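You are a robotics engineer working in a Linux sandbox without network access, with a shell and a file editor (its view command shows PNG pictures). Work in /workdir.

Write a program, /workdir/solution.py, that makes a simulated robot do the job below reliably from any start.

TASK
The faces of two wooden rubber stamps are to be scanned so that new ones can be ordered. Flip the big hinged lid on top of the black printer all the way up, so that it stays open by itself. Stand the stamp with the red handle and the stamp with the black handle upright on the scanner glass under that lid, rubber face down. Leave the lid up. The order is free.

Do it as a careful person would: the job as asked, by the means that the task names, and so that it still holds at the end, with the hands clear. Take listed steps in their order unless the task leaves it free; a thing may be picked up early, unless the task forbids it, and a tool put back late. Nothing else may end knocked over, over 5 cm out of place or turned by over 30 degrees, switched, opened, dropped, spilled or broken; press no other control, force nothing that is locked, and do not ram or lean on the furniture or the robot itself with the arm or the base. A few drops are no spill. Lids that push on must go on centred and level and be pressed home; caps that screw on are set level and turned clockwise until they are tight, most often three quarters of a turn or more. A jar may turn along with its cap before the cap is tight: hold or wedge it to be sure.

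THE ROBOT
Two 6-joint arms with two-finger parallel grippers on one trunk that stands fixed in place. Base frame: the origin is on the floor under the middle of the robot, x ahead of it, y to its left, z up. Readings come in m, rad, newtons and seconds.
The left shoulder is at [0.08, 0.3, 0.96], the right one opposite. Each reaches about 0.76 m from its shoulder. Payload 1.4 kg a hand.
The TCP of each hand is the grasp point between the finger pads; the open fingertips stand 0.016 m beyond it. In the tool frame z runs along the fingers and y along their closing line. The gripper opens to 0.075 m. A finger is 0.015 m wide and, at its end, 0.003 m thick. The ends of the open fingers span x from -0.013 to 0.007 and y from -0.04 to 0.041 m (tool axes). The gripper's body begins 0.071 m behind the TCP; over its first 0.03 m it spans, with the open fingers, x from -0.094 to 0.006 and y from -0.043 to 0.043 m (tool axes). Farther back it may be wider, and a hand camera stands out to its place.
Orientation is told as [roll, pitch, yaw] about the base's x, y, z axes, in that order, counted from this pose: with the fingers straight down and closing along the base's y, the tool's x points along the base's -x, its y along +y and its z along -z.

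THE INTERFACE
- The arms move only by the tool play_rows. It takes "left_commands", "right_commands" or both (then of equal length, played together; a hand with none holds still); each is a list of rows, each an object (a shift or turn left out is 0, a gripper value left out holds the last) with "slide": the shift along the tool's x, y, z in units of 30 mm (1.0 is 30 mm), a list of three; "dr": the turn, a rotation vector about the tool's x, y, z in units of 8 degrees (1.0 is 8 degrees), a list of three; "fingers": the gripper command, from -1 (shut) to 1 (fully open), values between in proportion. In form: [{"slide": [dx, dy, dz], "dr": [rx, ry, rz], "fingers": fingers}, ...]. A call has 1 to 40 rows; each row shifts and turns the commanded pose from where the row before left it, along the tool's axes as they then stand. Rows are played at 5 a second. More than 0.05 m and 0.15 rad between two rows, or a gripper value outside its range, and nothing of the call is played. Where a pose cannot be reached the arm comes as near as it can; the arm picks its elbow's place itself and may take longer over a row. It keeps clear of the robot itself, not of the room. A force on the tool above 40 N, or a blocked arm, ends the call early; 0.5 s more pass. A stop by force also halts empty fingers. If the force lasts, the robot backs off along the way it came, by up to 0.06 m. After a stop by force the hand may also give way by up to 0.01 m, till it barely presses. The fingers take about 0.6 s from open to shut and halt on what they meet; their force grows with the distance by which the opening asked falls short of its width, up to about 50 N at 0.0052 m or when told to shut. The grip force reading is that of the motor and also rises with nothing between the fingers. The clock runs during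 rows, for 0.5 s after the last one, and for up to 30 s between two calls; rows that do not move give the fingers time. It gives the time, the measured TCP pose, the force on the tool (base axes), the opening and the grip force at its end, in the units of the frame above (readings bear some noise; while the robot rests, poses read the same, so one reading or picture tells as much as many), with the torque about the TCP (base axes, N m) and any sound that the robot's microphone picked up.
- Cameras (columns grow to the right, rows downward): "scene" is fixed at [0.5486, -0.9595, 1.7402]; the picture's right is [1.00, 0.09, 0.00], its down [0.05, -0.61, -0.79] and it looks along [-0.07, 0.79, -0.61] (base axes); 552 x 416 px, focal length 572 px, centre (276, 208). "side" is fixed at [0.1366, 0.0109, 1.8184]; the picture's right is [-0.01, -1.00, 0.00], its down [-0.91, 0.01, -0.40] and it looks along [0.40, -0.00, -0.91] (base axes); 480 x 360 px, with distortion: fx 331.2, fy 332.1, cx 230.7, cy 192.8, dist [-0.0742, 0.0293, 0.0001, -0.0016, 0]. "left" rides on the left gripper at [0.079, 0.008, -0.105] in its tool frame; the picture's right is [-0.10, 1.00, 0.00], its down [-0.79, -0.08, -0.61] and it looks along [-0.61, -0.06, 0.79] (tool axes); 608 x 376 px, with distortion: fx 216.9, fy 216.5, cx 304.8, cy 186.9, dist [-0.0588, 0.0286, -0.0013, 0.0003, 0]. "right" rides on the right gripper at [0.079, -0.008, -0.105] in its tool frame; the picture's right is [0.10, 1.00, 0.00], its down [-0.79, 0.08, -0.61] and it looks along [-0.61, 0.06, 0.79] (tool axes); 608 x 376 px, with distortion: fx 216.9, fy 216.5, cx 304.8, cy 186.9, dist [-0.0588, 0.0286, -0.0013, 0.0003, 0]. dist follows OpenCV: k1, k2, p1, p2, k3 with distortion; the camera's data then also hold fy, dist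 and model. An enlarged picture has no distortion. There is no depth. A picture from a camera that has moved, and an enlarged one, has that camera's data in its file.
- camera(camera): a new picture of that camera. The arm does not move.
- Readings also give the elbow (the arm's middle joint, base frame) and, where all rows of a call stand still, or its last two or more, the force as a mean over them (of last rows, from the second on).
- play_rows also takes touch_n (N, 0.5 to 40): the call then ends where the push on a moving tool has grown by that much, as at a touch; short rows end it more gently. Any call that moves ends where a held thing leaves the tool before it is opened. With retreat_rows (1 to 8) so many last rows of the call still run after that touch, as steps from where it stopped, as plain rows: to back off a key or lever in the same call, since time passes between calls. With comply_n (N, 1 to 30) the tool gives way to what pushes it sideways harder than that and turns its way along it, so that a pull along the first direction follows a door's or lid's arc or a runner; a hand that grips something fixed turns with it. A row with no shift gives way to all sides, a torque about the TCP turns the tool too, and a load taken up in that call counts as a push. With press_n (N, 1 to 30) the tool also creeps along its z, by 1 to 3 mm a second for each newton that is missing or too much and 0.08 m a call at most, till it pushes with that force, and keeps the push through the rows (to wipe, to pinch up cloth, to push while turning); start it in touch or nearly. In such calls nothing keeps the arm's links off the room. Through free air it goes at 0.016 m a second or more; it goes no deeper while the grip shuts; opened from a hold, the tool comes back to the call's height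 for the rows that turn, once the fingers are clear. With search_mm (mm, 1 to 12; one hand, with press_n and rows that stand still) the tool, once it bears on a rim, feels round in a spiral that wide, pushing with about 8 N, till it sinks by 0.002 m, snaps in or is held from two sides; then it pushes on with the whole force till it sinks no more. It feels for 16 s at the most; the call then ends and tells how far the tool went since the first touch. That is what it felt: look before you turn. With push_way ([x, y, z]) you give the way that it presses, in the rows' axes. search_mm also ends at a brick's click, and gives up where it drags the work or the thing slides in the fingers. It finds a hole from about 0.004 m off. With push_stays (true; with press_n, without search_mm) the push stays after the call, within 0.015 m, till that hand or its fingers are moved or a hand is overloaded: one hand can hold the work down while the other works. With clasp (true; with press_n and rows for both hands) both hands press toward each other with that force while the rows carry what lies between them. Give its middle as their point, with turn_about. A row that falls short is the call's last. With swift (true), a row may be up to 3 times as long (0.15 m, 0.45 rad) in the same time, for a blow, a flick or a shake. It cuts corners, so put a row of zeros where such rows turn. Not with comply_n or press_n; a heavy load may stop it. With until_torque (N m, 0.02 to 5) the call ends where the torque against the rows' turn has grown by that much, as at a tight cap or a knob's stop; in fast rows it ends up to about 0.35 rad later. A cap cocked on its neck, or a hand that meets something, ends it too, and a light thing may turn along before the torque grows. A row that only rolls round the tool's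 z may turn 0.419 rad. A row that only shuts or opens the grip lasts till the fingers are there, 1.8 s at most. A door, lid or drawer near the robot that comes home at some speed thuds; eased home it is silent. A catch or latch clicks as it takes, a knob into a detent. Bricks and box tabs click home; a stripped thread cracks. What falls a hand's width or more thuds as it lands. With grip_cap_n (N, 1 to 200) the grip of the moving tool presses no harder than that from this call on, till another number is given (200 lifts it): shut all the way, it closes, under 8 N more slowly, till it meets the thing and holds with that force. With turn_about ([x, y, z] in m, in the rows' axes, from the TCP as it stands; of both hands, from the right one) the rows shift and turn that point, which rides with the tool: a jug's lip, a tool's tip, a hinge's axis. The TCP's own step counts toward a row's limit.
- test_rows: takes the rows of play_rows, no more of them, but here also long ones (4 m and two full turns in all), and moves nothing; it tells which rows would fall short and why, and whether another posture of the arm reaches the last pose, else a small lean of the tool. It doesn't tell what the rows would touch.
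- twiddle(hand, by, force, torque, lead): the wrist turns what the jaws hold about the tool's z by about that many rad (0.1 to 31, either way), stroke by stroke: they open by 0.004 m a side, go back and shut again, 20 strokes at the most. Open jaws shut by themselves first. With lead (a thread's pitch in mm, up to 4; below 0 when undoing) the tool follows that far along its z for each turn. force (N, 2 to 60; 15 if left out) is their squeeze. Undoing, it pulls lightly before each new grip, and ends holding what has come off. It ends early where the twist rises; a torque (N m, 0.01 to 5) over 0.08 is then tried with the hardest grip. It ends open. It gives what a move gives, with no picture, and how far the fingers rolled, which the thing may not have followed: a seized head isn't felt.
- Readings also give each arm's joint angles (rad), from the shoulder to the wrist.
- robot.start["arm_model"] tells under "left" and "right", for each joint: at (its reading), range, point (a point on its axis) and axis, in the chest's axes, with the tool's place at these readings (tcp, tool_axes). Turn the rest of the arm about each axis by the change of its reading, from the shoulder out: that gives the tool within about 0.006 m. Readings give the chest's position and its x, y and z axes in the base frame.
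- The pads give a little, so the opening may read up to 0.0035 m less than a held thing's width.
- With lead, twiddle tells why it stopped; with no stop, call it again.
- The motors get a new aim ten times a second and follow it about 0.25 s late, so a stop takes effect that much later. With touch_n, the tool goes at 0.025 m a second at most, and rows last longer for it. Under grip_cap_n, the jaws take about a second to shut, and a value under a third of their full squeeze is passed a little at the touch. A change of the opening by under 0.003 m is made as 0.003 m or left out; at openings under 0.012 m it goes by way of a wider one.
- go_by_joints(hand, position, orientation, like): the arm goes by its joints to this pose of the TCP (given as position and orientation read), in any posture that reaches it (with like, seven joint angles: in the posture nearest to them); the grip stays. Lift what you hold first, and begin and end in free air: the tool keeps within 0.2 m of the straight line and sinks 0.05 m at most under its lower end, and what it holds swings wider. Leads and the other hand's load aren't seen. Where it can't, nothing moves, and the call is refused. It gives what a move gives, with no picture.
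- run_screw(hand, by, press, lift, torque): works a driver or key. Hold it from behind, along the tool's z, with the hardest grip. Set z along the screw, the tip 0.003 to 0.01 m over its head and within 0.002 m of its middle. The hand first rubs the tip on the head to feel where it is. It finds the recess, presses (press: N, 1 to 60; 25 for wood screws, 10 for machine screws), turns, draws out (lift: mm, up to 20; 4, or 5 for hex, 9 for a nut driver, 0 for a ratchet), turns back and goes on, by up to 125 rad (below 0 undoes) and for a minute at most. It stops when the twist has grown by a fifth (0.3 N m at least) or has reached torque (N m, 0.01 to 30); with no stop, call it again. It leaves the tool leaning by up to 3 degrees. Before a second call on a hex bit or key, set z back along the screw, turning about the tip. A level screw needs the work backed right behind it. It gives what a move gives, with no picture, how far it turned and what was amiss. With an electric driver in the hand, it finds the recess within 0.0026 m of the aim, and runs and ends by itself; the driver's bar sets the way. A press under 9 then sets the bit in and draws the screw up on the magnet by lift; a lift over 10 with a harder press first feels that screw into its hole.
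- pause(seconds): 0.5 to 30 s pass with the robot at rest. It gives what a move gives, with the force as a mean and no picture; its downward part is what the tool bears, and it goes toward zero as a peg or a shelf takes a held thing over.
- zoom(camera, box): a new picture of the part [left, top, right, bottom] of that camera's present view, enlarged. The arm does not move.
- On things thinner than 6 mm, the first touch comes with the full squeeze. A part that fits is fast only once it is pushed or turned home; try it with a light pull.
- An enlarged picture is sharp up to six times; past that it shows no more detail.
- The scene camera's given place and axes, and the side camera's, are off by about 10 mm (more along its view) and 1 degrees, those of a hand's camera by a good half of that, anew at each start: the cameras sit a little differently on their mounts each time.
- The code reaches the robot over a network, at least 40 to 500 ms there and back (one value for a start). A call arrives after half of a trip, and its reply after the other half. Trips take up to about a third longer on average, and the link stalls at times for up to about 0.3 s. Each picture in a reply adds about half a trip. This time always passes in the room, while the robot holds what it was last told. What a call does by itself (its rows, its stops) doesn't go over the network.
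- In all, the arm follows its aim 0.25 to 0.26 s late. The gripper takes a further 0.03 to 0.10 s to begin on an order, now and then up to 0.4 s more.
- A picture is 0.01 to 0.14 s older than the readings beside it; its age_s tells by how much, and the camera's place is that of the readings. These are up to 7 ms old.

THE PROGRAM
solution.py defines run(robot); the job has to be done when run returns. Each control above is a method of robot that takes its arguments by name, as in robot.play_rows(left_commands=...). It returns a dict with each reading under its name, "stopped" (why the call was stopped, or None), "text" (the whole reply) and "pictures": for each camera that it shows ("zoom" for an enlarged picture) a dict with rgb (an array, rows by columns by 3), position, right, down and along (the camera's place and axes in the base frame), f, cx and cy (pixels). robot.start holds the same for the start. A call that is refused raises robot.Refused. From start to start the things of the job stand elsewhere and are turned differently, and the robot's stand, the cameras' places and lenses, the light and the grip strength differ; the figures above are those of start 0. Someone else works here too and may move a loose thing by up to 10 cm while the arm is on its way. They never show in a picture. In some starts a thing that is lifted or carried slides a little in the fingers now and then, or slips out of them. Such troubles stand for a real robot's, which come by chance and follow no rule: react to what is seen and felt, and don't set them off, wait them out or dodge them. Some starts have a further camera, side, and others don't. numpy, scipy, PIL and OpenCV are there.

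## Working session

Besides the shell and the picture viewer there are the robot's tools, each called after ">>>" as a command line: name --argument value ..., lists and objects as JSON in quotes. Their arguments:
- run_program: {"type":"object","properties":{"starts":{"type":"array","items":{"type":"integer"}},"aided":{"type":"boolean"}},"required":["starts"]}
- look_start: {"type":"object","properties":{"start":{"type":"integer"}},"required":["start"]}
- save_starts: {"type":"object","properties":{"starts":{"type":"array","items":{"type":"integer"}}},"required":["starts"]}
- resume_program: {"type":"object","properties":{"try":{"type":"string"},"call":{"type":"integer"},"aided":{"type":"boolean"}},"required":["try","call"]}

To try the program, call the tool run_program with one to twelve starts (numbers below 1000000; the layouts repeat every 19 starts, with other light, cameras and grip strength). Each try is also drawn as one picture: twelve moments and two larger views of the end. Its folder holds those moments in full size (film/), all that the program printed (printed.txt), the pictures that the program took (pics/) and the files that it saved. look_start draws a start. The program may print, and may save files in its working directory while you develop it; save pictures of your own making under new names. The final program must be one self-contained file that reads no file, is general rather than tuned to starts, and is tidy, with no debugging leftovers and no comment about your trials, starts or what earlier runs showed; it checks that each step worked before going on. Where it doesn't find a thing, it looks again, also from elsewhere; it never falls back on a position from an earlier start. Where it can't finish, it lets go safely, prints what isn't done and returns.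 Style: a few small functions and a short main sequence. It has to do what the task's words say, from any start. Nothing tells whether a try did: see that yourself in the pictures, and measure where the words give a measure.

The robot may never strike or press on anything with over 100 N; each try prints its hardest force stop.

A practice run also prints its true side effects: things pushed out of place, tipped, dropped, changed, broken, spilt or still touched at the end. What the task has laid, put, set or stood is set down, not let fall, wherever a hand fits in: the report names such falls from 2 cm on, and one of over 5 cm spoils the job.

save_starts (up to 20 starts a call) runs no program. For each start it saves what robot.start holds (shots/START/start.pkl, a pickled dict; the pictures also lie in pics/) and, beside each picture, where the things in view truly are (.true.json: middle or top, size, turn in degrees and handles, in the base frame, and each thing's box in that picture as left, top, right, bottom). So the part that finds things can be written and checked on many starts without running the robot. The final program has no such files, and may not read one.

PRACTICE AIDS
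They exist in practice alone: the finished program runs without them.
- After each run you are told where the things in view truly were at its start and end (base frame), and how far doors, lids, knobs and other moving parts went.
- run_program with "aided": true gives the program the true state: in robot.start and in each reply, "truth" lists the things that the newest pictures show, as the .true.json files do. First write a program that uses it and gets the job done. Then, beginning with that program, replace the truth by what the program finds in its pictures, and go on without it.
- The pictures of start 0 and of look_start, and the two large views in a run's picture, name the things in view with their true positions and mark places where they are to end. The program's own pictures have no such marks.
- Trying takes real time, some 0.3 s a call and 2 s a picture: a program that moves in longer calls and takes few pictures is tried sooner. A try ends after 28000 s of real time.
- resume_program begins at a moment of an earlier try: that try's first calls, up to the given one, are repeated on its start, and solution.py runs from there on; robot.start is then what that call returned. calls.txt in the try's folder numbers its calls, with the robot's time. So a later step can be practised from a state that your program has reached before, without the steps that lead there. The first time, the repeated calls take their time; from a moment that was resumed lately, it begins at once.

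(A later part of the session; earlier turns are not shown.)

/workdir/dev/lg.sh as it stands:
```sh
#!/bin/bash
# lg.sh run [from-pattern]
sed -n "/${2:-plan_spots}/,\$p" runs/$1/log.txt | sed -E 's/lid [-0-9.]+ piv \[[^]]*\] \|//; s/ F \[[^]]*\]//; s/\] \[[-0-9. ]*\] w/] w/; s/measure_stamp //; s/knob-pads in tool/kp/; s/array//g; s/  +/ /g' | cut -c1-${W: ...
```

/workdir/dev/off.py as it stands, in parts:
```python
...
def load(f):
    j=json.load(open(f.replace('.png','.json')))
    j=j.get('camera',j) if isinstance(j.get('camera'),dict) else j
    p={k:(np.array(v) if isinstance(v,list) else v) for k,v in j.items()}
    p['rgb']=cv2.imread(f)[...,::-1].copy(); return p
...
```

```bash
cd /workdir && W=230 sed -n '1,/plan_spots/p' runs/021_start3/log.txt | sed -E 's/ \| (red|blac)[^|]*//g; s/  +/ /g' | cut -c1-200
```

```text
calibrate_:274 t3 [0.4197 0.3293 0.9998] e [-0.4 -0.7 -0.2] [ 0. 0. -0.] F [ 3. -1. 1.] w 0.0749 lid -0.0 piv [0.789, -0.152] | paid [0.498, 0.175, 0.754] y-22 t0 | true [0.52, 0.247, 0.754] y109 t0
== calibrate_camera [ 5. 6.3 -8. ]
find_print:317 t5 [0.419 0.2215 1.0496] e [-1. 1.4 -0.4] [ 0. -0. 1.] F [-2. 1. -4.] w 0.0749 lid -0.0 piv [0.789, -0.152] | paid [0.498, 0.175, 0.754] y-22 t0 | true [0.52, 0.247, 0.754] y109 t0
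find_print:324 t8 [ 0.567 -0.0072 0.9702] e [1. 1.5 7. ] [-1. -1. -0.] F [-8. 5. -3.] w 0.0749 lid -0.0 piv [0.789, -0.152] | paid [0.498, 0.175, 0.754] y-22 t0 | true [0.52, 0.247, 0.754] y109 t0
 fit find_printer [ 0.5818 -0.0175 0.8721] up [-0.05 -0. 1. ] yaw -1 misfit 0.05
== printer_frame (array([ 0.5442, -0.1271, 0.864 ]), np.float64(-1.1))
run:607 t13 [0.3635 0.299 0.9977] e [ 3.5 -1. -2.2] [ 0. -0. 0.] F [ 4. -1. 1.] w 0.0749 lid -0.0 piv [0.789, -0.152] | paid [0.498, 0.175, 0.754] y-22 t0 | true [0.52, 0.247, 0.754] y109 t0
open_lid:473 t16 [ 0.4202 -0.2006 0.9692] e [ 0.2 -0.6 -0.8] [ 0. 1. -0.] F [2. 1. 1.] w 0.0602 lid -0.0 piv [0.789, -0.152] | paid [0.498, 0.175, 0.754] y-22 t0 | true [0.52, 0.247, 0.754] y109 t0
touch_top:408 t18 [ 0.032 -0.0621 0.0439] e [-2.8 2.1 -1.1] [0. 0. 0.] F [-7. -4. 1.] w 0.0602 lid -0.0 piv [0.789, -0.152] | paid [0.498, 0.175, 0.754] y-22 t0 | true [0.52, 0.247, 0.754] y109 t0
touch_top:409 t21 [ 0.0435 -0.0599 -0.0062] e [ 5.9 3.8 28.3] [ 1. -5. -1.] F [-4. 1. 6.] w 0.0598 lid -0.0 piv [0.789, -0.152] | paid [0.498, 0.175, 0.754] y-22 t0 | true [0.52, 0.247, 0.754] y109 t0
touch_top:411 t23 [ 0.0315 -0.0659 0.0157] e [-3.2 -0.9 -7.9] [-1. 1. -0.] F [-1. -1. -5.] w 0.0602 lid -0.0 piv [0.789, -0.152] | paid [0.498, 0.175, 0.754] y-22 t0 | true [0.52, 0.247, 0.754] y109 t
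== touch_top -0.006238473430222213
touch_edge:417 t25 [-0.0444 -0.0644 0.0148] e [ 1.1 0.2 -3.9] [-0. 1. 0.] F [ 4. 1. -2.] w 0.0602 lid -0.0 piv [0.789, -0.152] | paid [0.498, 0.175, 0.754] y-22 t0 | true [0.52, 0.247, 0.754] y109 t0
touch_edge:418 t26 [-0.035 -0.0627 -0.0169] e [-0.3 1.5 3.3] [ 0. -0. -0.] F [-1. 1. 2.] w 0.0602 lid -0.0 piv [0.789, -0.152] | paid [0.498, 0.175, 0.754] y-22 t0 | true [0.52, 0.247, 0.754] y109 t0
touch_edge:420 t28 [-0.0261 -0.0651 -0.018 ] e [-2.4 -0.8 2.2] [ 0. -0. -0.] F [-5. -1. 2.] w 0.0602 lid -0.0 piv [0.789, -0.152] | paid [0.498, 0.175, 0.754] y-22 t0 | true [0.52, 0.247, 0.754] y109 
touch_edge:420 t29 [-0.0223 -0.0639 -0.0182] e [-2.6 0.4 2. ] [ 0. -1. -0.] F [-3. -1. 1.] w 0.0602 lid -0.0 piv [0.789, -0.152] | paid [0.498, 0.175, 0.754] y-22 t0 | true [0.52, 0.247, 0.754] y109 t
touch_edge:420 t30 [-0.0171 -0.0644 -0.0175] e [-1.5 -0.2 2.7] [ 0. -1. -0.] F [-4. -1. 3.] w 0.0602 lid -0.0 piv [0.789, -0.152] | paid [0.498, 0.175, 0.754] y-22 t0 | true [0.52, 0.247, 0.754] y109 
touch_edge:420 t31 [-0.0127 -0.0629 -0.0168] e [-1.1 1.3 3.4] [ 0. -1. -0.] F [-4. -2. 1.] w 0.0602 lid -0.0 piv [0.789, -0.152] | paid [0.498, 0.175, 0.754] y-22 t0 | true [0.52, 0.247, 0.754] y109 t
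touch_edge:420 t32 [-0.0088 -0.0635 -0.0173] e [-1.2 0.6 2.9] [ 0. -1. -0.] F [-4. -1. 0.] w 0.0602 lid -0.0 piv [0.789, -0.152] | paid [0.498, 0.175, 0.754] y-22 t0 | true [0.52, 0.247, 0.754] y109 t
touch_edge:420 t34 [-0.0044 -0.063 -0.0167] e [-0.9 1.1 3.5] [ 0. -1. -0.] F [-1. 0. -1.] w 0.0602 lid -0.0 piv [0.789, -0.152] | paid [0.498, 0.175, 0.754] y-22 t0 | true [0.52, 0.247, 0.754] y109 t0
touch_edge:420 t35 [-0.0014 -0.0635 -0.0176] e [-1.8 0.7 2.6] [ 0. -1. -0.] F [-4. -2. 1.] w 0.0602 lid -0.0 piv [0.789, -0.152] | paid [0.498, 0.175, 0.754] y-22 t0 | true [0.52, 0.247, 0.754] y109 t
touch_edge:420 t36 [ 0.0025 -0.0638 -0.017 ] e [-1.9 0.4 3.2] [ 0. -1. -0.] F [-4. -2. 2.] w 0.0602 lid -0.0 piv [0.789, -0.152] | paid [0.498, 0.175, 0.754] y-22 t0 | true [0.52, 0.247, 0.754] y109 t
touch_edge:420 t37 [ 0.0026 -0.0653 -0.0209] e [-5.3 -0.6 -0.6] [-0. 0. -0.] F [-5. -1. 0.] w 0.0602 lid -0.0 piv [0.789, -0.152] | paid [0.498, 0.175, 0.754] y-22 t0 | true [0.52, 0.247, 0.754] y109 
== touch_edge 0.0026476697285955342
prise_lid:428 t40 [ 0.0059 -0.064 -0.0297] e [-3.9 1.9 31.4] [-2. -4. -2.] F [-13. 1. 10.] w 0.0595 lid 0.0 piv [0.789, -0.152] | paid [0.498, 0.175, 0.754] y-22 t0 | true [0.52, 0.247, 0.754] y109 t0
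prise_lid:431 t43 [ 0.0062 -0.0639 -0.0283] e [-17.1 -7.1 -11.8] [-5. 3. -2.] F [-7. 2. -1.] w 0.0602 lid 0.0 piv [0.789, -0.152] | paid [0.498, 0.175, 0.754] y-22 t0 | true [0.52, 0.247, 0.754] y109 
prise_lid:435 t45 [ 0.0061 -0.0644 -0.0269] e [-22. -6. -37.7] [-5. 8. -0.] F [-4. 4. -3.] w 0.0602 lid 0.0 piv [0.789, -0.152] | paid [0.498, 0.175, 0.754] y-22 t0 | true [0.52, 0.247, 0.754] y109 t0
prise_lid:435 t46 [ 0.0062 -0.0646 -0.0263] e [-24.2 -6. -48.4] [-5. 10. 0.] F [-5. 2. -7.] w 0.0605 lid 0.0 piv [0.789, -0.152] | paid [0.498, 0.175, 0.754] y-22 t0 | true [0.52, 0.247, 0.754] y109 t
prise_lid:435 t48 [ 0.0063 -0.0648 -0.0259] e [-26.3 -6. -58.5] [-6. 12. 1.] F [-3. 3. -9.] w 0.0608 lid 0.1 piv [0.789, -0.152] | paid [0.498, 0.175, 0.754] y-22 t0 | true [0.52, 0.247, 0.754] y109 t
prise_lid:435 t49 [ 0.0063 -0.0649 -0.0257] e [-28.4 -5.9 -68.7] [-6. 13. 1.] F [-3. 2. -8.] w 0.0608 lid 0.1 piv [0.789, -0.152] | paid [0.498, 0.175, 0.754] y-22 t0 | true [0.52, 0.247, 0.754] y109 
prise_lid:435 t50 [ 0.0065 -0.0651 -0.0255] e [-29.8 -5.6 -78.6] [-6. 15. 2.] F [-2. 3. -8.] w 0.0608 lid 0.1 piv [0.789, -0.152] | paid [0.498, 0.175, 0.754] y-22 t0 | true [0.52, 0.247, 0.754] y109 
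prise_lid:435 t51 [ 0.0065 -0.0649 -0.0249] e [-31.3 -4.8 -88.2] [-7. 17. 2.] F [ -6. 2. -12.] w 0.0611 lid 0.1 piv [0.789, -0.152] | paid [0.498, 0.175, 0.754] y-22 t0 | true [0.52, 0.247, 0.754] y10
prise_lid:435 t52 [ 0.0066 -0.0651 -0.0243] e [-32.3 -4.3 -98.1] [-7. 19. 3.] F [ -2. 3. -15.] w 0.0611 lid 0.1 piv [0.789, -0.152] | paid [0.498, 0.175, 0.754] y-22 t0 | true [0.52, 0.247, 0.754] y10
prise_lid:435 t53 [ 0.0067 -0.065 -0.024 ] e [ -33. -3.5 -108.3] [-7. 20. 3.] F [ -4. 0. -15.] w 0.0614 lid 0.1 piv [0.789, -0.152] | paid [0.498, 0.175, 0.754] y-22 t0 | true [0.52, 0.247, 0.754] y10
prise_lid:435 t55 [ 0.0068 -0.0653 -0.0235] e [ -33.5 -2.7 -118. ] [-8. 22. 4.] F [ -6. 0. -17.] w 0.0614 lid 0.1 piv [0.789, -0.152] | paid [0.498, 0.175, 0.754] y-22 t0 | true [0.52, 0.247, 0.754] y
prise_lid:435 t56 [ 0.007 -0.0654 -0.0232] e [ -34.7 -1.9 -130.4] [-9. 24. 4.] F [ -6. 0. -19.] w 0.0614 lid 0.1 piv [0.789, -0.152] | paid [0.498, 0.175, 0.754] y-22 t0 | true [0.52, 0.247, 0.754] y1
prise_lid:435 t57 [ 0.0071 -0.0654 -0.0224] e [ -35.4 -0.9 -142. ] [-10. 26. 5.] F [ -6. 2. -18.] w 0.0618 lid 0.2 piv [0.789, -0.152] | paid [0.498, 0.175, 0.754] y-22 t0 | true [0.52, 0.247, 0.754] 
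prise_lid:435 t58 [ 0.0408 -0.0651 0.084 ] e [-12.3 -1.8 -51.7] [-5. 11. 0.] F [-4. -1. -4.] w 0.0602 lid 27.1 piv [0.796, -0.152] | paid [0.498, 0.175, 0.754] y-22 t0 | true [0.52, 0.247, 0.754] y109
== prise_lid True
swing_lid:454 t60 [ 0.0473 -0.0629 0.0971] e [-3.1 -2.1 -9.4] [-1. 2. -1.] F [-0. -1. -3.] w 0.0602 lid 30.4 piv [0.796, -0.152] | paid [0.498, 0.175, 0.754] y-22 t0 | true [0.52, 0.247, 0.754] y109 t
swing_lid:455 t61 [ 0.063 -0.0613 0.0886] e [-9. 1.5 -8. ] [-1. 2. -0.] F [-8. -2. -1.] w 0.0602 lid 30.6 piv [0.796, -0.152] | paid [0.498, 0.175, 0.754] y-22 t0 | true [0.52, 0.247, 0.754] y109 t0
swing_lid:459 t63 [ 0.0915 -0.0608 0.1131] e [ -1.6 3.8 -54.1] [-2. 9. -0.] F [ 1. 2. -6.] w 0.0605 lid 39.7 piv [0.796, -0.152] | paid [0.498, 0.175, 0.754] y-22 t0 | true [0.52, 0.247, 0.754] y109 t
swing_lid:459 t64 [ 0.1144 -0.061 0.1373] e [ -2.5 5.6 -56.1] [-2. 9. 0.] F [-3. 1. -4.] w 0.0605 lid 48.7 piv [0.796, -0.152] | paid [0.498, 0.175, 0.754] y-22 t0 | true [0.52, 0.247, 0.754] y109 t0
swing_lid:459 t66 [ 0.1459 -0.0605 0.163 ] e [ -1.8 9.2 -40.2] [-1. 7. 1.] F [-10. -1. -2.] w 0.0602 lid 59.9 piv [0.796, -0.152] | paid [0.498, 0.175, 0.754] y-22 t0 | true [0.52, 0.247, 0.754] y109 
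swing_lid:459 t67 [ 0.185 -0.0606 0.1825] e [ -3.3 13. -10.9] [-0. 2. 2.] F [-10. 0. 1.] w 0.0602 lid 71.9 piv [0.796, -0.152] | paid [0.498, 0.175, 0.754] y-22 t0 | true [0.52, 0.247, 0.754] y109 t0
swing_lid:465 t76 [ 0.2234 -0.059 0.1933] e [-8. 5.3 24.2] [ 0. -3. 0.] F [-10. -1. 2.] w 0.0598 lid 82.8 piv [0.796, -0.152] | paid [0.498, 0.175, 0.754] y-22 t0 | true [0.52, 0.247, 0.754] y109 t0
swing_lid:465 t80 [ 0.2373 -0.0578 0.1973] e [-17.2 6.7 27.9] [ 0. -4. 0.] F [ 2. 2. -1.] w 0.0602 stopped in row 14 (right hand): the force on the tool changed by as much as was asked; the lid 86.9 p
swing_lid:465 t82 [ 0.2379 -0.0583 0.1941] e [-16.3 6.3 24.9] [ 0. -4. 0.] F [-4. -2. 1.] w 0.0602 stopped in row 7 (right hand): the force on the tool changed by as much as was asked; the lid 86.9 pi
== swing_lid True
open_lid:482 t84 [ 0.1802 -0.0613 0.186 ] e [ 2.8 -3.1 -7.7] [-0. 1. 0.] F [ 8. 1. -2.] w 0.0602 lid 86.9 piv [0.796, -0.152] | paid [0.498, 0.175, 0.754] y-22 t0 | true [0.52, 0.247, 0.754] y109 t0
open_lid:483 t86 [-0.0618 -0.065 0.1113] e [-0.7 -0.3 -2.3] [-0. 2. 0.] F [ 2. 1. -2.] w 0.0602 lid 86.9 piv [0.796, -0.152] | paid [0.498, 0.175, 0.754] y-22 t0 | true [0.52, 0.247, 0.754] y109 t0
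open_lid:487 t89 [ 0.3824 -0.3203 1.005 ] e [ 2.4 -0.3 5.1] [-1. 0. 0.] F [3. 2. 0.] w 0.0602 lid 86.9 piv [0.796, -0.152] | paid [0.498, 0.175, 0.754] y-22 t0 | true [0.52, 0.247, 0.754] y109 t0
lid_stands:399 t91 [0.422 0.2806 1.0469] e [ 2. 0.6 -3.1] [0. 1. 0.] F [4. 2. 3.] w 0.0 lid 86.9 piv [0.796, -0.152] | paid [0.498, 0.175, 0.754] y-22 t0 | true [0.52, 0.247, 0.754] y109 t0
== lid_stands True
== plan_spots ([array([ 0.6078, -0.1089, 0.842 ]), array([ 0.6463, -0.0434, 0.842 ])], 58)
```

```bash
cd /workdir && python3 -c "
import json,glob
f=sorted(glob.glob('shots/0/pics/*true.json'))
print(f)
print(json.dumps(json.load(open(f[-1])),indent=0)[:3000].replace('\n',' '))
"; for r in 020_start2 021_start0 021_start1 021_start12 021_start3 021_start36; do echo $r; grep -E '^swing_lid:46[0-9]|^open_lid:48[23]|touch_edge [0-9-]' runs/$r/log.txt | sed -E 's/ \| (paid|true).*//; s/  +/ /g; s/stopped in row/SIR/; s/\(right hand\): the force on the tool changed by as much as was asked; the//' | cut -c1-170; done
```

```text
['shots/0/pics/000_left.true.json', 'shots/0/pics/000_right.true.json', 'shots/0/pics/000_scene.true.json', 'shots/0/pics/000_side.true.json']
{ "time_s": 0.0, "things": [ { "name": "scanner lid", "centre": [ 0.664, -0.07, 0.855 ], "handles": [ [ 0.541, -0.072, 0.855 ] ], "moves": "turns", "axis": [ 0.0, 1.0, 0.0 ], "pivot": [ 0.789, -0.102, 0.862 ], "now": -0.0, "shut_open": [ 0.0, 88.0 ], "box": [ 208, 131, 301, 200 ] }, { "name": "paid stamp", "centre": [ 0.396, 0.277, 0.754 ], "size": [ 0.052, 0.026, 0.068 ], "yaw": -145.0, "tilt": 0, "foot_top_z": [ 0.72, 0.788 ], "box": [ 143, 245, 158, 262 ] }, { "name": "scanner glass", "top": [ 0.663, -0.07, 0.842 ], "size": [ 0.26, 0.21 ], "yaw": -90.0 }, { "name": "true copy stamp", "centre": [ 0.481, 0.225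, 0.754 ], "size": [ 0.052, 0.026, 0.068 ], "yaw": -118.0, "tilt": 0, "foot_top_z": [ 0.72, 0.788 ], "box": [ 159, 222, 176, 236 ] }, { "name": "printer power key", "centre": [ 0.561, -0.254, 0.864 ], "handles": [ [ 0.561, -0.254, 0.865 ] ], "moves": "slides", "axis": [ 0.0, 0.0, -1.0 ], "now": -0.0, "shut_open": [ 0.0, 0.002 ] }, { "name": "printer copy key", "centre": [ 0.587, -0.254, 0.864 ], "handles": [ [ 0.587, -0.254, 0.865 ] ], "moves": "slides", "axis": [ 0.0, 0.0, -1.0 ], "now": -0.0, "shut_open": [ 0.0, 0.002 ] }, { "name": "printer test page key", "centre": [ 0.613, -0.254, 0.864 ], "handles": [ [ 0.613, -0.254, 0.865 ] ], "moves": "slides", "axis": [ 0.0, 0.0, -1.0 ], "now": -0.0, "shut_open": [ 0.0, 0.002 ] }, { "name": "handwritten note", "centre": [ 0.545, -0.404, 0.75 ], "corners": [ [ 0.464, -0.338, 0.75 ], [ 0.452, -0.452, 0.75 ], [ 0.626, -0.471, 0.75 ], [ 0.638, -0.356, 0.75 ] ], "top_z": 0.751, "own_corners": [ [ 0.452, -0.452, 0.75 ], [ 0.626, -0.471, 0.75 ], [ 0.638, -0.356, 0.75 ], [ 0.464, -0.338, 0.75 ] ], "lies_open": 1.0, "box": [ 331, 184, 366, 230 ] }, { "name": "printer head cleaning key", "centre": [ 0.639, -0.254, 0.864 ], "handles": [ [ 0.639, -0.254, 0.865 ] ], "moves": "slides", "axis": [ 0.0, 0.0, -1.0 ], "now": -0.0, "shut_open": [ 0.0, 0.002 ] }, { "name": "printer output flap", "centre": [ 0.535, -0.102, 0.787 ], "handles": [ [ 0.529, -0.102, 0.8 ] ], "moves": "turns", "axis": [ 0.0, -1.0, 0.0 ], "pivot": [ 0.536, -0.102, 0.766 ], "now": 0.0, "shut_open": [ 0.0, 88.0 ], "box": [ 227, 205, 301, 210 ] }, { "name": "paper slip", "centre": [ 0.424, -0.095, 0.72 ], "corners": [ [ 0.434, -0.044, 0.72 ], [ 0.375, -0.109, 0.72 ], [ 0.415, -0.145, 0.72 ], [ 0.474, -0.08, 0.72 ] ], "top_z": 0.721, "own_corners": [ [ 0.415, -0.145, 0.72 ], [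 0.474, -0.08, 0.72 ], [ 0.434, -0.044, 0.72 ], [ 0.375, -0.109, 0.72 ] ], "lies_open": 1.0, "box": [ 246, 232, 276, 260 ] }, { "name": "usb lead", "centre": [ 0.544, -0.543, 0.768 ], "corners": [ [ 0.568, -0.447, 0.752 ], [ 0.568, -0.447, 0.752 ], [ 0.544, -0.601, 0.771 ], [ 0.592, -0.608, 0.771 ] ], "top_z": 0.772, "box": [ 393, 192, 408, 213 ] }, { "name": "paper cassette", "centre": [ 0.609, -0.102, 0.734 ], "handles": [ [ 0.526, -0.102, 0.75 ] ], "moves": "slides", "axis": [ -1.0, 0.0, 0.0 ], "now": 0.0, "shut_open": [ 0.0, 0.165 ], "box": [ 227, 210, 298, 215 ] }, { "n
020_start2
== touch_edge 0.0028827645473825337
021_start0
== touch_edge -0.008144864708090059
swing_lid:465 t76 [ 0.2209 -0.0642 0.2046] e [-7. 1.5 26.6] [ 0. -4. -0.] F [-15. -3. 2.] w 0.0598 lid 87.8 piv [0.796, -0.101]
swing_lid:465 t78 [ 0.2209 -0.0635 0.2065] e [-22.9 2.2 28.3] [ 1. -4. -0.] F [-2. 0. 0.] w 0.0599 SIR 3  lid 88.0 piv [0.796, -0.101]
open_lid:482 t79 [ 0.1642 -0.0652 0.196 ] e [ 3.9 -1.5 -10.1] [-1. 1. 0.] F [ 6. 1. -2.] w 0.0599 lid 88.0 piv [0.796, -0.101]
open_lid:483 t82 [-0.0598 -0.0676 0.1147] e [ 0.9 -1.5 -7.7] [-0. 1. 0.] F [ 2. 2. -1.] w 0.0599 lid 88.0 piv [0.796, -0.101]
021_start1
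== touch_edge -0.0025474609175075006
swing_lid:465 t71 [ 0.2305 -0.0613 0.2035] e [-4.6 2.6 28.1] [ 0. -4. -0.] F [-12. -2. 1.] w 0.0597 lid 87.8 piv [0.798, -0.152]
swing_lid:465 t73 [ 0.2309 -0.0608 0.2056] e [-18.6 3.2 30. ] [ 1. -5. -0.] F [-2. 0. -1.] w 0.0601 SIR 4  lid 88.0 piv [0.798, -0.152]
open_lid:482 t74 [ 0.1741 -0.0616 0.1972] e [ 3.8 -0.8 -8. ] [-0. 1. 0.] F [ 7. 2. -2.] w 0.0601 lid 88.0 piv [0.798, -0.152]
open_lid:483 t77 [-0.0602 -0.0663 0.1127] e [ 0.8 -1.9 -7. ] [-0. 2. 0.] F [ 3. -1. -2.] w 0.0601 lid 88.0 piv [0.798, -0.152]
021_start12
== touch_edge -0.016526568679747496
swing_lid:465 t77 [ 0.2072 -0.0487 0.2119] e [-9.4 -5.3 29.8] [ 1. -5. -1.] F [-1. 1. 0.] w 0.0598 SIR 39  lid 88.0 piv [0.749, -0.102]
swing_lid:465 t79 [ 0.2072 -0.0485 0.2122] e [-28.7 -5.4 30.1] [ 1. -5. -1.] F [ 0. 1. -1.] w 0.0598 SIR 5  lid 88.0 piv [0.749, -0.102]
open_lid:482 t81 [ 0.1489 -0.0503 0.2084] e [ 2. -1.7 -3.6] [-0. 1. 0.] F [ 6. 2. -2.] w 0.0601 lid 88.0 piv [0.749, -0.102]
open_lid:483 t83 [-0.0614 -0.0475 0.129 ] e [-0.7 -4. 3. ] [0. 1. 1.] F [ 0. -2. 0.] w 0.0601 lid 88.0 piv [0.749, -0.102]
021_start3
== touch_edge 0.0026476697285955342
swing_lid:465 t76 [ 0.2234 -0.059 0.1933] e [-8. 5.3 24.2] [ 0. -3. 0.] F [-10. -1. 2.] w 0.0598 lid 82.8 piv [0.796, -0.152]
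swing_lid:465 t80 [ 0.2373 -0.0578 0.1973] e [-17.2 6.7 27.9] [ 0. -4. 0.] F [ 2. 2. -1.] w 0.0602 SIR 14  lid 86.9 piv [0.796, -0.152]
swing_lid:465 t82 [ 0.2379 -0.0583 0.1941] e [-16.3 6.3 24.9] [ 0. -4. 0.] F [-4. -2. 1.] w 0.0602 SIR 7  lid 86.9 piv [0.796, -0.152]
open_lid:482 t84 [ 0.1802 -0.0613 0.186 ] e [ 2.8 -3.1 -7.7] [-0. 1. 0.] F [ 8. 1. -2.] w 0.0602 lid 86.9 piv [0.796, -0.152]
open_lid:483 t86 [-0.0618 -0.065 0.1113] e [-0.7 -0.3 -2.3] [-0. 2. 0.] F [ 2. 1. -2.] w 0.0602 lid 86.9 piv [0.796, -0.152]
021_start36
== touch_edge -0.03310480399897969
swing_lid:465 t60 [ 0.188 -0.0861 0.2113] e [-16.2 -1.6 27.8] [ 1. -4. -1.] F [4. 2. 0.] w 0.0598 SIR 32  lid 88.0 piv [0.846, -0.051]
swing_lid:465 t61 [ 0.1879 -0.0856 0.2112] e [-24.2 -0.1 28.6] [ 1. -3. -1.] F [-1. 0. -0.] w 0.0598 SIR 2  lid 88.0 piv [0.846, -0.051]
open_lid:482 t62 [ 0.1305 -0.0888 0.199 ] e [ 3.6 -2.8 -11.6] [-1. 2. 0.] F [ 9. 3. -2.] w 0.0601 lid 88.0 piv [0.846, -0.051]
open_lid:483 t64 [-0.0607 -0.09 0.1194] e [ 0.3 -4.7 -8.6] [-1. 1. 1.] F [-0. -2. -3.] w 0.0601 lid 88.0 piv [0.846, -0.051]
```

```bash
cd /workdir && W=260 dev/lg.sh 021_start36 | grep -v -E "match|set_down" | head -70; grep -n "blocked" runs/021_start36/calls.txt | head
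```

```text
== plan_spots ([([ 0.6785, -0.0202, 0.842 ]), ([0.7046, 0.0512, 0.842 ])], 60)
survey_des:380 t72 [0.3623 0.2613 0.9905] e [2.3 1.3 0.6] w 0.0 paid [0.449, 0.249, 0.754] y-60 t0 | true [0.611, 0.412, 0.754] y-62 t0
 fit [0.4735 0.2437 0.7472] up [-0.07 0.02 1. ] yaw 122 misfit 0.16
 fit [0.622 0.4084 0.7608] up [-0.03 0.04 1. ] yaw 120 misfit 0.18
 fit [0.5001 0.5483 0.6823] up [0.55 0.55 0.63] yaw 143 misfit 1.85
== survey_desk {'red': ([0.4735, 0.2437, 0.7315]), 'black': ([0.622 , 0.4084, 0.7315])}
close_in:523 t74 [0.4523 0.2486 0.8811] e [-1.3 2.2 -0.3] w 0.0464 paid [0.449, 0.249, 0.754] y-60 t0 | true [0.611, 0.412, 0.754] y-62 t0
 fit [0.4664 0.2417 0.7409] up [-0.07 0.02 1. ] yaw 122 misfit 0.16
close_in:530 t76 [0.4057 0.2525 0.8694] e [ 1.9 1.3 -4.4] w 0.0464 paid [0.449, 0.249, 0.754] y-60 t0 | true [0.611, 0.412, 0.754] y-62 t0
close_in:531 t78 [0.443 0.2466 0.8131] e [-0.4 1.1 -0.7] w 0.0464 paid [0.449, 0.249, 0.754] y-60 t0 | true [0.611, 0.412, 0.754] y-62 t0
== follow ('red', 'shift', ([-13.6, -0.2, 12.5]), 'kp', ([11. , -3.1, 14.6]))
close_in:540 t79 [0.4335 0.2455 0.8233] e [ 3.3 1.3 -2.6] w 0.0464 paid [0.449, 0.249, 0.754] y-60 t0 | true [0.611, 0.412, 0.754] y-62 t0
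close_in:541 t81 [0.4497 0.2422 0.7961] e [-0.4 0.8 0.1] w 0.0464 paid [0.449, 0.249, 0.754] y-60 t0 | true [0.611, 0.412, 0.754] y-62 t0
== follow ('red', 'shift', ([-1.1, -0.2, -0.9]), 'kp', ([ 1.2, -0.1, -0.7]))
== close_in True
carry:560 t83 [0.4504 0.2422 0.7953] e [ 0.3 0.8 -0.7] w 0.0227 paid [0.449, 0.248, 0.754] y-60 t1 | true [0.611, 0.412, 0.754] y-62 t0
carry:567 t84 [0.448 0.2428 0.8178] e [-2.4 0.6 -7.4] w 0.0227 paid [0.445, 0.249, 0.777] y-60 t1 | true [0.611, 0.412, 0.754] y-62 t0
== follow ('red', 'shift', ([-1.2, -0.1, 0.5]), 'kp', ([ 1. , -0.5, -3. ]))
carry:567 t87 [0.431 0.247 0.9386] e [ 0.3 1.9 -7.9] w 0.0227 paid [0.427, 0.251, 0.897] y-60 t1 | true [0.611, 0.412, 0.754] y-62 t0
== follow ('red', 'shift', ([-1.2, -0.1, 0.5]), 'kp', ([ 1. , -0.5, -3. ]))
carry:567 t92 [0.6013 0.0254 0.9475] e [2.8 4.2 1. ] w 0.0227 paid [0.602, 0.04, 0.904] y-79 t1 | true [0.611, 0.412, 0.754] y-62 t0
== follow ('red', 'shift', ([-1.4, 0.1, 0.7]), 'kp', ([ 0.9, -0.8, -3.1]))
carry:567 t95 [ 0.6845 -0.017 0.9491] e [ 6.1 3.1 12.6] w 0.0227 paid [0.673, 0.004, 0.877] y-79 t1 | true [0.611, 0.412, 0.754] y-62 t0
== follow ('red', 'shift', ([-1.5, 0.4, 2.1]), 'kp', ([-0.1, -0.6, -4. ]))
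withdraw:577 t100 [ 0.6834 -0.0169 0.9149] e [5. 3.3 6.4] w 0.0455 paid [0.68, 0.0, 0.876] y-80 t0 | true [0.611, 0.412, 0.754] y-62 t0
withdraw:578 t102 [ 0.6652 -0.0062 0.9521] e [ 4. -0.6 -12.8] w 0.0455 paid [0.68, 0.0, 0.876] y-80 t0 | true [0.611, 0.412, 0.754] y-62 t0
withdraw:579 t103 [0.6405 0.0071 0.9916] e [ 2. -0.3 -8.4] w 0.0455 paid [0.68, 0.0, 0.876] y-80 t0 | true [0.611, 0.412, 0.754] y-62 t0
survey_gla:392 t106 [0.5599 0.0749 0.9876] e [ -7.8 3.6 -29. ] w 0.0 stopped in row 4 (left hand): the arm was blocked; the commanded pose is now the measured paid [0.68, 0.0, 0.876] y-80 t0 | true [0.611, 0.412, 0.754] y-62 t0
 fit [ 0.932 -0.1766 0.8128] up [0.26 0.9 0.36] yaw 5 misfit 1.8
== survey_glass {}
survey_des:380 t109 [0.36 0.2576 0.989 ] e [-0. -2.4 -0.9] w 0.0 paid [0.68, 0.0, 0.876] y-80 t0 | true [0.611, 0.412, 0.754] y-62 t0
 fit [0.5447 0.4171 0.6825] up [0.14 0.03 0.99] yaw 120 misfit 0.21
 fit [0.6534 0.0138 0.8005] up [0.07 0.01 1. ] yaw 102 misfit 0.11
survey_des:380 t111 [0.4834 0.2493 0.9957] e [ 3.4 -0.7 5.6] w 0.0 paid [0.68, 0.0, 0.876] y-80 t0 | true [0.611, 0.412, 0.754] y-62 t0
 fit [0.6226 0.4043 0.7558] up [0. 0.06 1. ] yaw -60 misfit 0.24
survey_des:380 t114 [0.3357 0.1478 0.998 ] e [ 5.7 -2.2 -2.1] w 0.0 paid [0.68, 0.0, 0.876] y-80 t0 | true [0.611, 0.412, 0.754] y-62 t0
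 fit [0.6104 0.3917 0.7533] up [-0. 0.08 1. ] yaw 120 misfit 0.14
survey_des:380 t116 [0.4218 0.3603 0.9994] e [ 1.9 0.3 -0.6] w 0.0 paid [0.68, 0.0, 0.876] y-80 t0 | true [0.611, 0.412, 0.754] y-62 t0
 fit [0.6277 0.4261 0.7583] up [-0.06 -0.03 1. ] yaw 121 misfit 0.26
survey_des:380 t120 [ 0.456 -0.0258 1.0399] e [ 27.3 -18.7 16.8] w 0.0 paid [0.68, 0.0, 0.876] y-80 t0 | true [0.611, 0.412, 0.754] y-62 t0
== survey_desk {'black': ([0.6277, 0.4261, 0.7315])}
close_in:523 t124 [0.6163 0.4199 0.889 ] e [ 8.1 -1.9 7.4] w 0.0455 paid [0.68, 0.0, 0.876] y-80 t0 | true [0.611, 0.412, 0.754] y-62 t0
 fit [0.6381 0.4212 0.7547] up [-0.08 -0. 1. ] yaw 120 misfit 0.15
close_in:530 t126 [0.5821 0.4091 0.8837] e [ 6. 0.4 -3.8] w 0.0455 paid [0.68, 0.0, 0.876] y-80 t0 | true [0.611, 0.412, 0.754] y-62 t0
close_in:531 t128 [0.6181 0.4151 0.8312] e [ 2.9 -1.8 3.7] w 0.0455 paid [0.68, 0.0, 0.876] y-80 t0 | true [0.611, 0.412, 0.754] y-62 t0
== follow ('black', 'shift', ([ 8.2, -1.2, -16.6]), 'kp', ([30.9, -0.5, 47.1]))
close_in:540 t130 [0.6246 0.4163 0.8099] e [ 3.9 -1.2 3.6] w 0.0455 paid [0.68, 0.0, 0.876] y-80 t0 | true [0.611, 0.412, 0.754] y-62 t0
close_in:541 t131 [0.6454 0.4197 0.7811] e [ 5.3 -1.9 4.8] w 0.0455 paid [0.68, 0.0, 0.876] y-80 t0 | true [0.611, 0.412, 0.754] y-62 t0
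== follow ('black', 'shift', ([-26.1, -6.7, 11.5]), 'kp', ([ 4.8, -0.5, -31. ]))
close_in:540 t133 [0.5952 0.4098 0.8094] e [ 3. -1.2 -7.2] w 0.0455 paid [0.68, 0.0, 0.876] y-80 t0 | true [0.611, 0.412, 0.754] y-62 t0
close_in:541 t134 [0.6142 0.4128 0.7904] e [ 2.4 -2.3 3.8] w 0.0455 paid [0.68, 0.0, 0.876] y-80 t0 | true [0.611, 0.412, 0.754] y-62 t0
== follow ('black', 'shift', ([-4.3, -0.9, 3.9]), 'kp', ([-4.3, -0.2, -4.4]))
close_in:540 t136 [0.5994 0.4092 0.8187] e [ 8.8 -1.3 -2.8] w 0.0455 paid [0.68, 0.0, 0.876] y-80 t0 | true [0.611, 0.412, 0.754] y-62 t0
close_in:541 t137 [0.6156 0.4125 0.7943] e [ 5.3 -2.1 2.8] w 0.0455 paid [0.68, 0.0, 0.876] y-80 t0 | true [0.611, 0.412, 0.754] y-62 t0
== follow ('black', 'shift', ([-0. , 0.3, -0.3]), 'kp', ([-0.1, 0.7, -3.4]))
== close_in True
carry:560 t140 [0.6175 0.4135 0.7962] e [ 7.3 -1.1 4.7] w 0.022 paid [0.68, 0.0, 0.876] y-80 t0 | true [0.611, 0.412, 0.754] y-62 t1
carry:567 t141 [0.6198 0.4116 0.8148] e [ 2.3 -1.9 -11.4] w 0.022 paid [0.68, 0.0, 0.876] y-80 t0 | true [0.612, 0.41, 0.772] y-62 t2
== follow ('black', 'shift', ([0., 0., 0.]), 'kp', ([ 2.5, 0.1, -4.3]))
carry:567 t144 [0.5998 0.4085 0.9341] e [ 1.9 -1. -12.4] w 0.022 paid [0.68, 0.0, 0.876] y-80 t0 | true [0.592, 0.406, 0.891] y-62 t2
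== follow ('black', 'shift', ([ 0.1, -0.6, 0.2]), 'kp', ([ 2.4, -0.4, -4.5]))
carry:567 t150 [0.6011 0.0232 0.954 ] e [2.6 1.9 7.5] w 0.022 paid [0.68, 0.0, 0.876] y-80 t0 | true [0.6, 0.038, 0.91] y-101 t1
== follow ('black', 'shift', ([-2.1, -0.8, 1.2]), 'kp', ([ 2.4, -1.6, -6.1]))
carry:567 t153 [ 0.6866 -0.0216 0.9761] e [ 8.4 -1.5 39.5] w 0.0227 paid [0.697, 0.001, 0.878] y-96 t13 | true [0.677, 0.0, 0.904] y-101 t2
== follow ('black', 'shift', ([-4.7, 0.7, -4.9]), 'kp', ([ 9.5, -1.4, -5.5]))
withdraw:577 t158 [ 0.6885 -0.0228 0.9395] e [10.2 -2.7 30.9] w 0.0455 paid [0.701, 0.003, 0.876] y-118 t0 | true [0.475, 0.01, 0.746] y-88 t98
withdraw:578 t161 [ 0.6706 -0.012 0.993 ] e [ 4.4 -0.6 3.5] w 0.0455 paid [0.696, 0.006, 0.876] y-105 t0 | true [0.462, -0.076, 0.733] y91 t91
withdraw:579 t162 [0.6479 0.0015 0.9911] e [ 3.9 -0.2 -8.9] w 0.0455 paid [0.696, 0.006, 0.876] y-105 t0 | true [0.462, -0.076, 0.733] y91 t91
survey_gla:392 t164 [0.5677 0.0692 1.0098] e [ 0.1 -2.2 -7. ] w 0.0 stopped in row 4 (left hand): the arm was blocked; the commanded pose is now the measured paid [0.696, 0.006, 0.876] y-105 t0 | true [0.462, -0.076, 0.733] y91 t91
== survey_glass {}
```

```bash
cd /workdir && sed -n '/plan_spots/,$p' runs/021_start36/log.txt | sed -E 's/lid [-0-9.]+ piv \[[^]]*\] \|//; s/  +/ /g' | grep -E "^carry|^set_down|^withdraw|match" | cut -c1-220 | head -48; tail -n +60 runs/021_start36/calls.txt | head -20 | cut -c1-250
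```

```text
 match [0.4528 0.2415 0.7534] 0.61
 match [0.4517 0.2413 0.7525] 0.59
carry:560 t83 [0.4504 0.2422 0.7953] e [ 0.3 0.8 -0.7] [0. 0. 0.] F [-1. 1. 1.] w 0.0227 paid [0.449, 0.248, 0.754] y-60 t1 | true [0.611, 0.412, 0.754] y-62 t0
carry:567 t84 [0.448 0.2428 0.8178] e [-2.4 0.6 -7.4] [0. 1. 0.] F [ 0. 0. -5.] w 0.0227 paid [0.445, 0.249, 0.777] y-60 t1 | true [0.611, 0.412, 0.754] y-62 t0
 match [0.4475 0.2419 0.7755] 0.7
carry:567 t87 [0.431 0.247 0.9386] e [ 0.3 1.9 -7.9] [0. 1. 0.] F [-0. 0. -6.] w 0.0227 paid [0.427, 0.251, 0.897] y-60 t1 | true [0.611, 0.412, 0.754] y-62 t0
 match [0.4303 0.246 0.8963] 0.69
carry:567 t92 [0.6013 0.0254 0.9475] e [2.8 4.2 1. ] [-0. 0. 1.] F [-10. 5. -1.] w 0.0227 paid [0.602, 0.04, 0.904] y-79 t1 | true [0.611, 0.412, 0.754] y-62 t0
 match [0.6011 0.0238 0.9055] 0.69
carry:567 t95 [ 0.6845 -0.017 0.9491] e [ 6.1 3.1 12.6] [-1. -1. 0.] F [-15. 8. -2.] w 0.0227 paid [0.673, 0.004, 0.877] y-79 t1 | true [0.611, 0.412, 0.754] y-62 t0
 match [ 0.6852 -0.019 0.9085] 0.66
set_down:548 t96 [ 0.687 -0.0187 0.9229] e [8.6 1.4 8.4] [-1. -1. 1.] F [10. -4. 3.] w 0.0227 paid [0.682, -0.001, 0.878] y-79 t4 | true [0.611, 0.412, 0.754] y-62 t0
set_down:552 t97 [ 0.6896 -0.02 0.9235] e [11.3 0.1 13.9] [-1. -2. 1.] F [11. -5. 4.] w 0.0227 paid [0.684, -0.002, 0.878] y-80 t7 | true [0.611, 0.412, 0.754] y-62 t0
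set_down:552 t98 [ 0.6901 -0.0204 0.9238] e [11.8 -0.3 19.2] [-1. -3. 1.] F [13. -6. 6.] w 0.0227 paid [0.685, -0.002, 0.879] y-80 t8 | true [0.611, 0.412, 0.754] y-62 t0
set_down:555 t99 [ 0.6881 -0.0192 0.9226] e [ 9.8 0.9 14. ] [-1. -2. 0.] F [-12. 7. -0.] w 0.0224 paid [0.684, -0.001, 0.878] y-80 t7 | true [0.611, 0.412, 0.754] y-62 t0
withdraw:577 t100 [ 0.6834 -0.0169 0.9149] e [5. 3.3 6.4] [ 0. -1. 1.] F [-9. 5. 0.] w 0.0455 paid [0.68, 0.0, 0.876] y-80 t0 | true [0.611, 0.412, 0.754] y-62 t0
withdraw:578 t102 [ 0.6652 -0.0062 0.9521] e [ 4. -0.6 -12.8] [1. 1. 0.] F [ 3. -1. -1.] w 0.0455 paid [0.68, 0.0, 0.876] y-80 t0 | true [0.611, 0.412, 0.754] y-62 t0
withdraw:579 t103 [0.6405 0.0071 0.9916] e [ 2. -0.3 -8.4] [1. 1. 0.] F [10. -5. 2.] w 0.0455 paid [0.68, 0.0, 0.876] y-80 t0 | true [0.611, 0.412, 0.754] y-62 t0
 match [0.6463 0.42 0.7381] 0.43
 match [0.6203 0.4134 0.7496] 0.46
 match [0.6159 0.4125 0.7534] 0.67
 match [0.6159 0.4128 0.7532] 0.68
carry:560 t140 [0.6175 0.4135 0.7962] e [ 7.3 -1.1 4.7] [-0. -1. -0.] F [-1. -0. 2.] w 0.022 paid [0.68, 0.0, 0.876] y-80 t0 | true [0.611, 0.412, 0.754] y-62 t1
carry:567 t141 [0.6198 0.4116 0.8148] e [ 2.3 -1.9 -11.4] [-1. 0. -0.] F [-0. 1. -3.] w 0.022 paid [0.68, 0.0, 0.876] y-80 t0 | true [0.612, 0.41, 0.772] y-62 t2
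 match [0.617 0.4107 0.7718] 0.73
carry:567 t144 [0.5998 0.4085 0.9341] e [ 1.9 -1. -12.4] [-1. 0. -0.] F [ 1. 0. -4.] w 0.022 paid [0.68, 0.0, 0.876] y-80 t0 | true [0.592, 0.406, 0.891] y-62 t2
 match [0.597 0.407 0.8913] 0.73
carry:567 t150 [0.6011 0.0232 0.954 ] e [2.6 1.9 7.5] [-1. -1. 0.] F [-6. 4. -1.] w 0.022 paid [0.68, 0.0, 0.876] y-80 t0 | true [0.6, 0.038, 0.91] y-101 t1
 match [0.5977 0.0229 0.9121] 0.63
carry:567 t153 [ 0.6866 -0.0216 0.9761] e [ 8.4 -1.5 39.5] [-3. -5. 0.] F [-14. 8. 1.] w 0.0227 paid [0.697, 0.001, 0.878] y-96 t13 | true [0.677, 0.0, 0.904] y-101 t2
 match [ 0.6833 -0.0215 0.9281] 0.66
set_down:548 t154 [ 0.6909 -0.0238 0.9497] e [12.7 -3.7 35.1] [-2. -5. 0.] F [ 8. -5. 5.] w 0.0227 paid [0.707, -0.001, 0.878] y-117 t14 | true [0.686, -0.005, 0.903] y-101 t3
set_down:552 t155 [ 0.6915 -0.0239 0.9489] e [13.3 -3.8 39.3] [-3. -5. 0.] F [ 3. -1. 3.] w 0.0227 paid [0.707, -0.001, 0.878] y-117 t15 | true [0.687, -0.005, 0.903] y-101 t3
set_down:552 t156 [ 0.6941 -0.0251 0.949 ] e [15.9 -5.1 44.3] [-3. -6. 0.] F [ 8. -4. 5.] w 0.0224 paid [0.709, -0.002, 0.878] y-118 t17 | true [0.69, -0.007, 0.902] y-101 t5
set_down:555 t157 [ 0.6932 -0.0246 0.9484] e [15. -4.6 39.8] [-3. -6. 0.] F [-12. 7. -0.] w 0.0224 paid [0.709, -0.002, 0.878] y-118 t17 | true [0.689, -0.006, 0.902] y-101 t6
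withdraw:577 t158 [ 0.6885 -0.0228 0.9395] e [10.2 -2.7 30.9] [-2. -4. 0.] F [-2. 2. 2.] w 0.0455 paid [0.701, 0.003, 0.876] y-118 t0 | true [0.475, 0.01, 0.746] y-88 t98
withdraw:578 t161 [ 0.6706 -0.012 0.993 ] e [ 4.4 -0.6 3.5] [-0. -1. 0.] F [-4. 3. -2.] w 0.0455 paid [0.696, 0.006, 0.876] y-105 t0 | true [0.462, -0.076, 0.733] y91 t91
withdraw:579 t162 [0.6479 0.0015 0.9911] e [ 3.9 -0.2 -8.9] [0. 1. 0.] F [15. -9. 3.] w 0.0455 paid [0.696, 0.006, 0.876] y-105 t0 | true [0.462, -0.076, 0.733] y91 t91
withdraw:577 t183 [ 0.459 -0.0853 0.8834] e [-0.4 2.6 1.9] [-0. 0. -0.] F [-5. 5. -1.] w 0.0458 paid [0.696, 0.006, 0.876] y-105 t0 | true [0.462, -0.076, 0.733] y91 t91
withdraw:578 t184 [ 0.4437 -0.0685 0.9254] e [ 2.7 -0.6 -7.9] [ 0. 1. -0.] F [ 8. -7. 2.] w 0.0458 paid [0.696, 0.006, 0.876] y-105 t0 | true [0.462, -0.076, 0.733] y91 t91
withdraw:579 t186 [ 0.4237 -0.0494 0.99 ] e [ 1.6 -1.8 -9.9] [ 1. 1. -0.] F [ 4. -4. 1.] w 0.0458 paid [0.696, 0.006, 0.876] y-105 t0 | true [0.462, -0.076, 0.733] y91 t91
 match [ 0.4513 -0.1169 0.7588] 0.13
withdraw:577 t207 [ 0.4672 -0.081 0.7953] e [-0.4 2.3 0.6] [0. 0. 0.] F [-2. 2. 2.] w 0.0455 paid [0.696, 0.006, 0.876] y-105 t0 | true [0.462, -0.076, 0.733] y91 t91
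withdraw:578 t209 [ 0.4501 -0.0654 0.8396] e [ 1.1 -1.5 -5.7] [-0. 0. 0.] F [ 3. -3. -2.] w 0.0455 paid [0.696, 0.006, 0.876] y-105 t0 | true [0.462, -0.076, 0.733] y91 t91
withdraw:579 t211 [ 0.428 -0.0442 0.9906] e [-0.3 0.6 -9.4] [1. 1. 0.] F [-4. 3. -4.] w 0.0455 paid [0.696, 0.006, 0.876] y-105 t0 | true [0.462, -0.076, 0.733] y91 t91
withdraw:577 t229 [ 0.46 -0.0863 0.8828] e [1.1 0.4 1.3] [-0. 0. -0.] F [ 2. -1. 1.] w 0.0455 paid [0.696, 0.006, 0.876] y-105 t0 | true [0.462, -0.076, 0.733] y91 t91
withdraw:578 t231 [ 0.4444 -0.07 0.9243] e [ 2.4 -1.1 -8.4] [ 0. 1. -0.] F [ 6. -4. 2.] w 0.0455 paid [0.696, 0.006, 0.876] y-105 t0 | true [0.462, -0.076, 0.733] y91 t91
withdraw:579 t232 [ 0.4248 -0.0493 0.9896] e [ 2. -0.2 -10.3] [0. 1. 0.] F [-2. 2. -4.] w 0.0455 paid [0.696, 0.006, 0.876] y-105 t0 | true [0.462, -0.076, 0.733] y91 t91
60 84.3 s play_rows
61 84.5 s camera
62 84.6 s zoom
63 87.2 s play_rows
64 87.3 s camera
65 87.5 s zoom
66 92.1 s play_rows
67 92.2 s camera
68 92.4 s zoom
69 94.6 s play_rows
70 94.7 s camera
71 94.9 s zoom
72 96.3 s play_rows
73 97.1 s play_rows
74 97.9 s play_rows
75 98.7 s play_rows
76 99.9 s play_rows
77 102.0 s play_rows
78 103.0 s play_rows
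79 105.9 s play_rows
```

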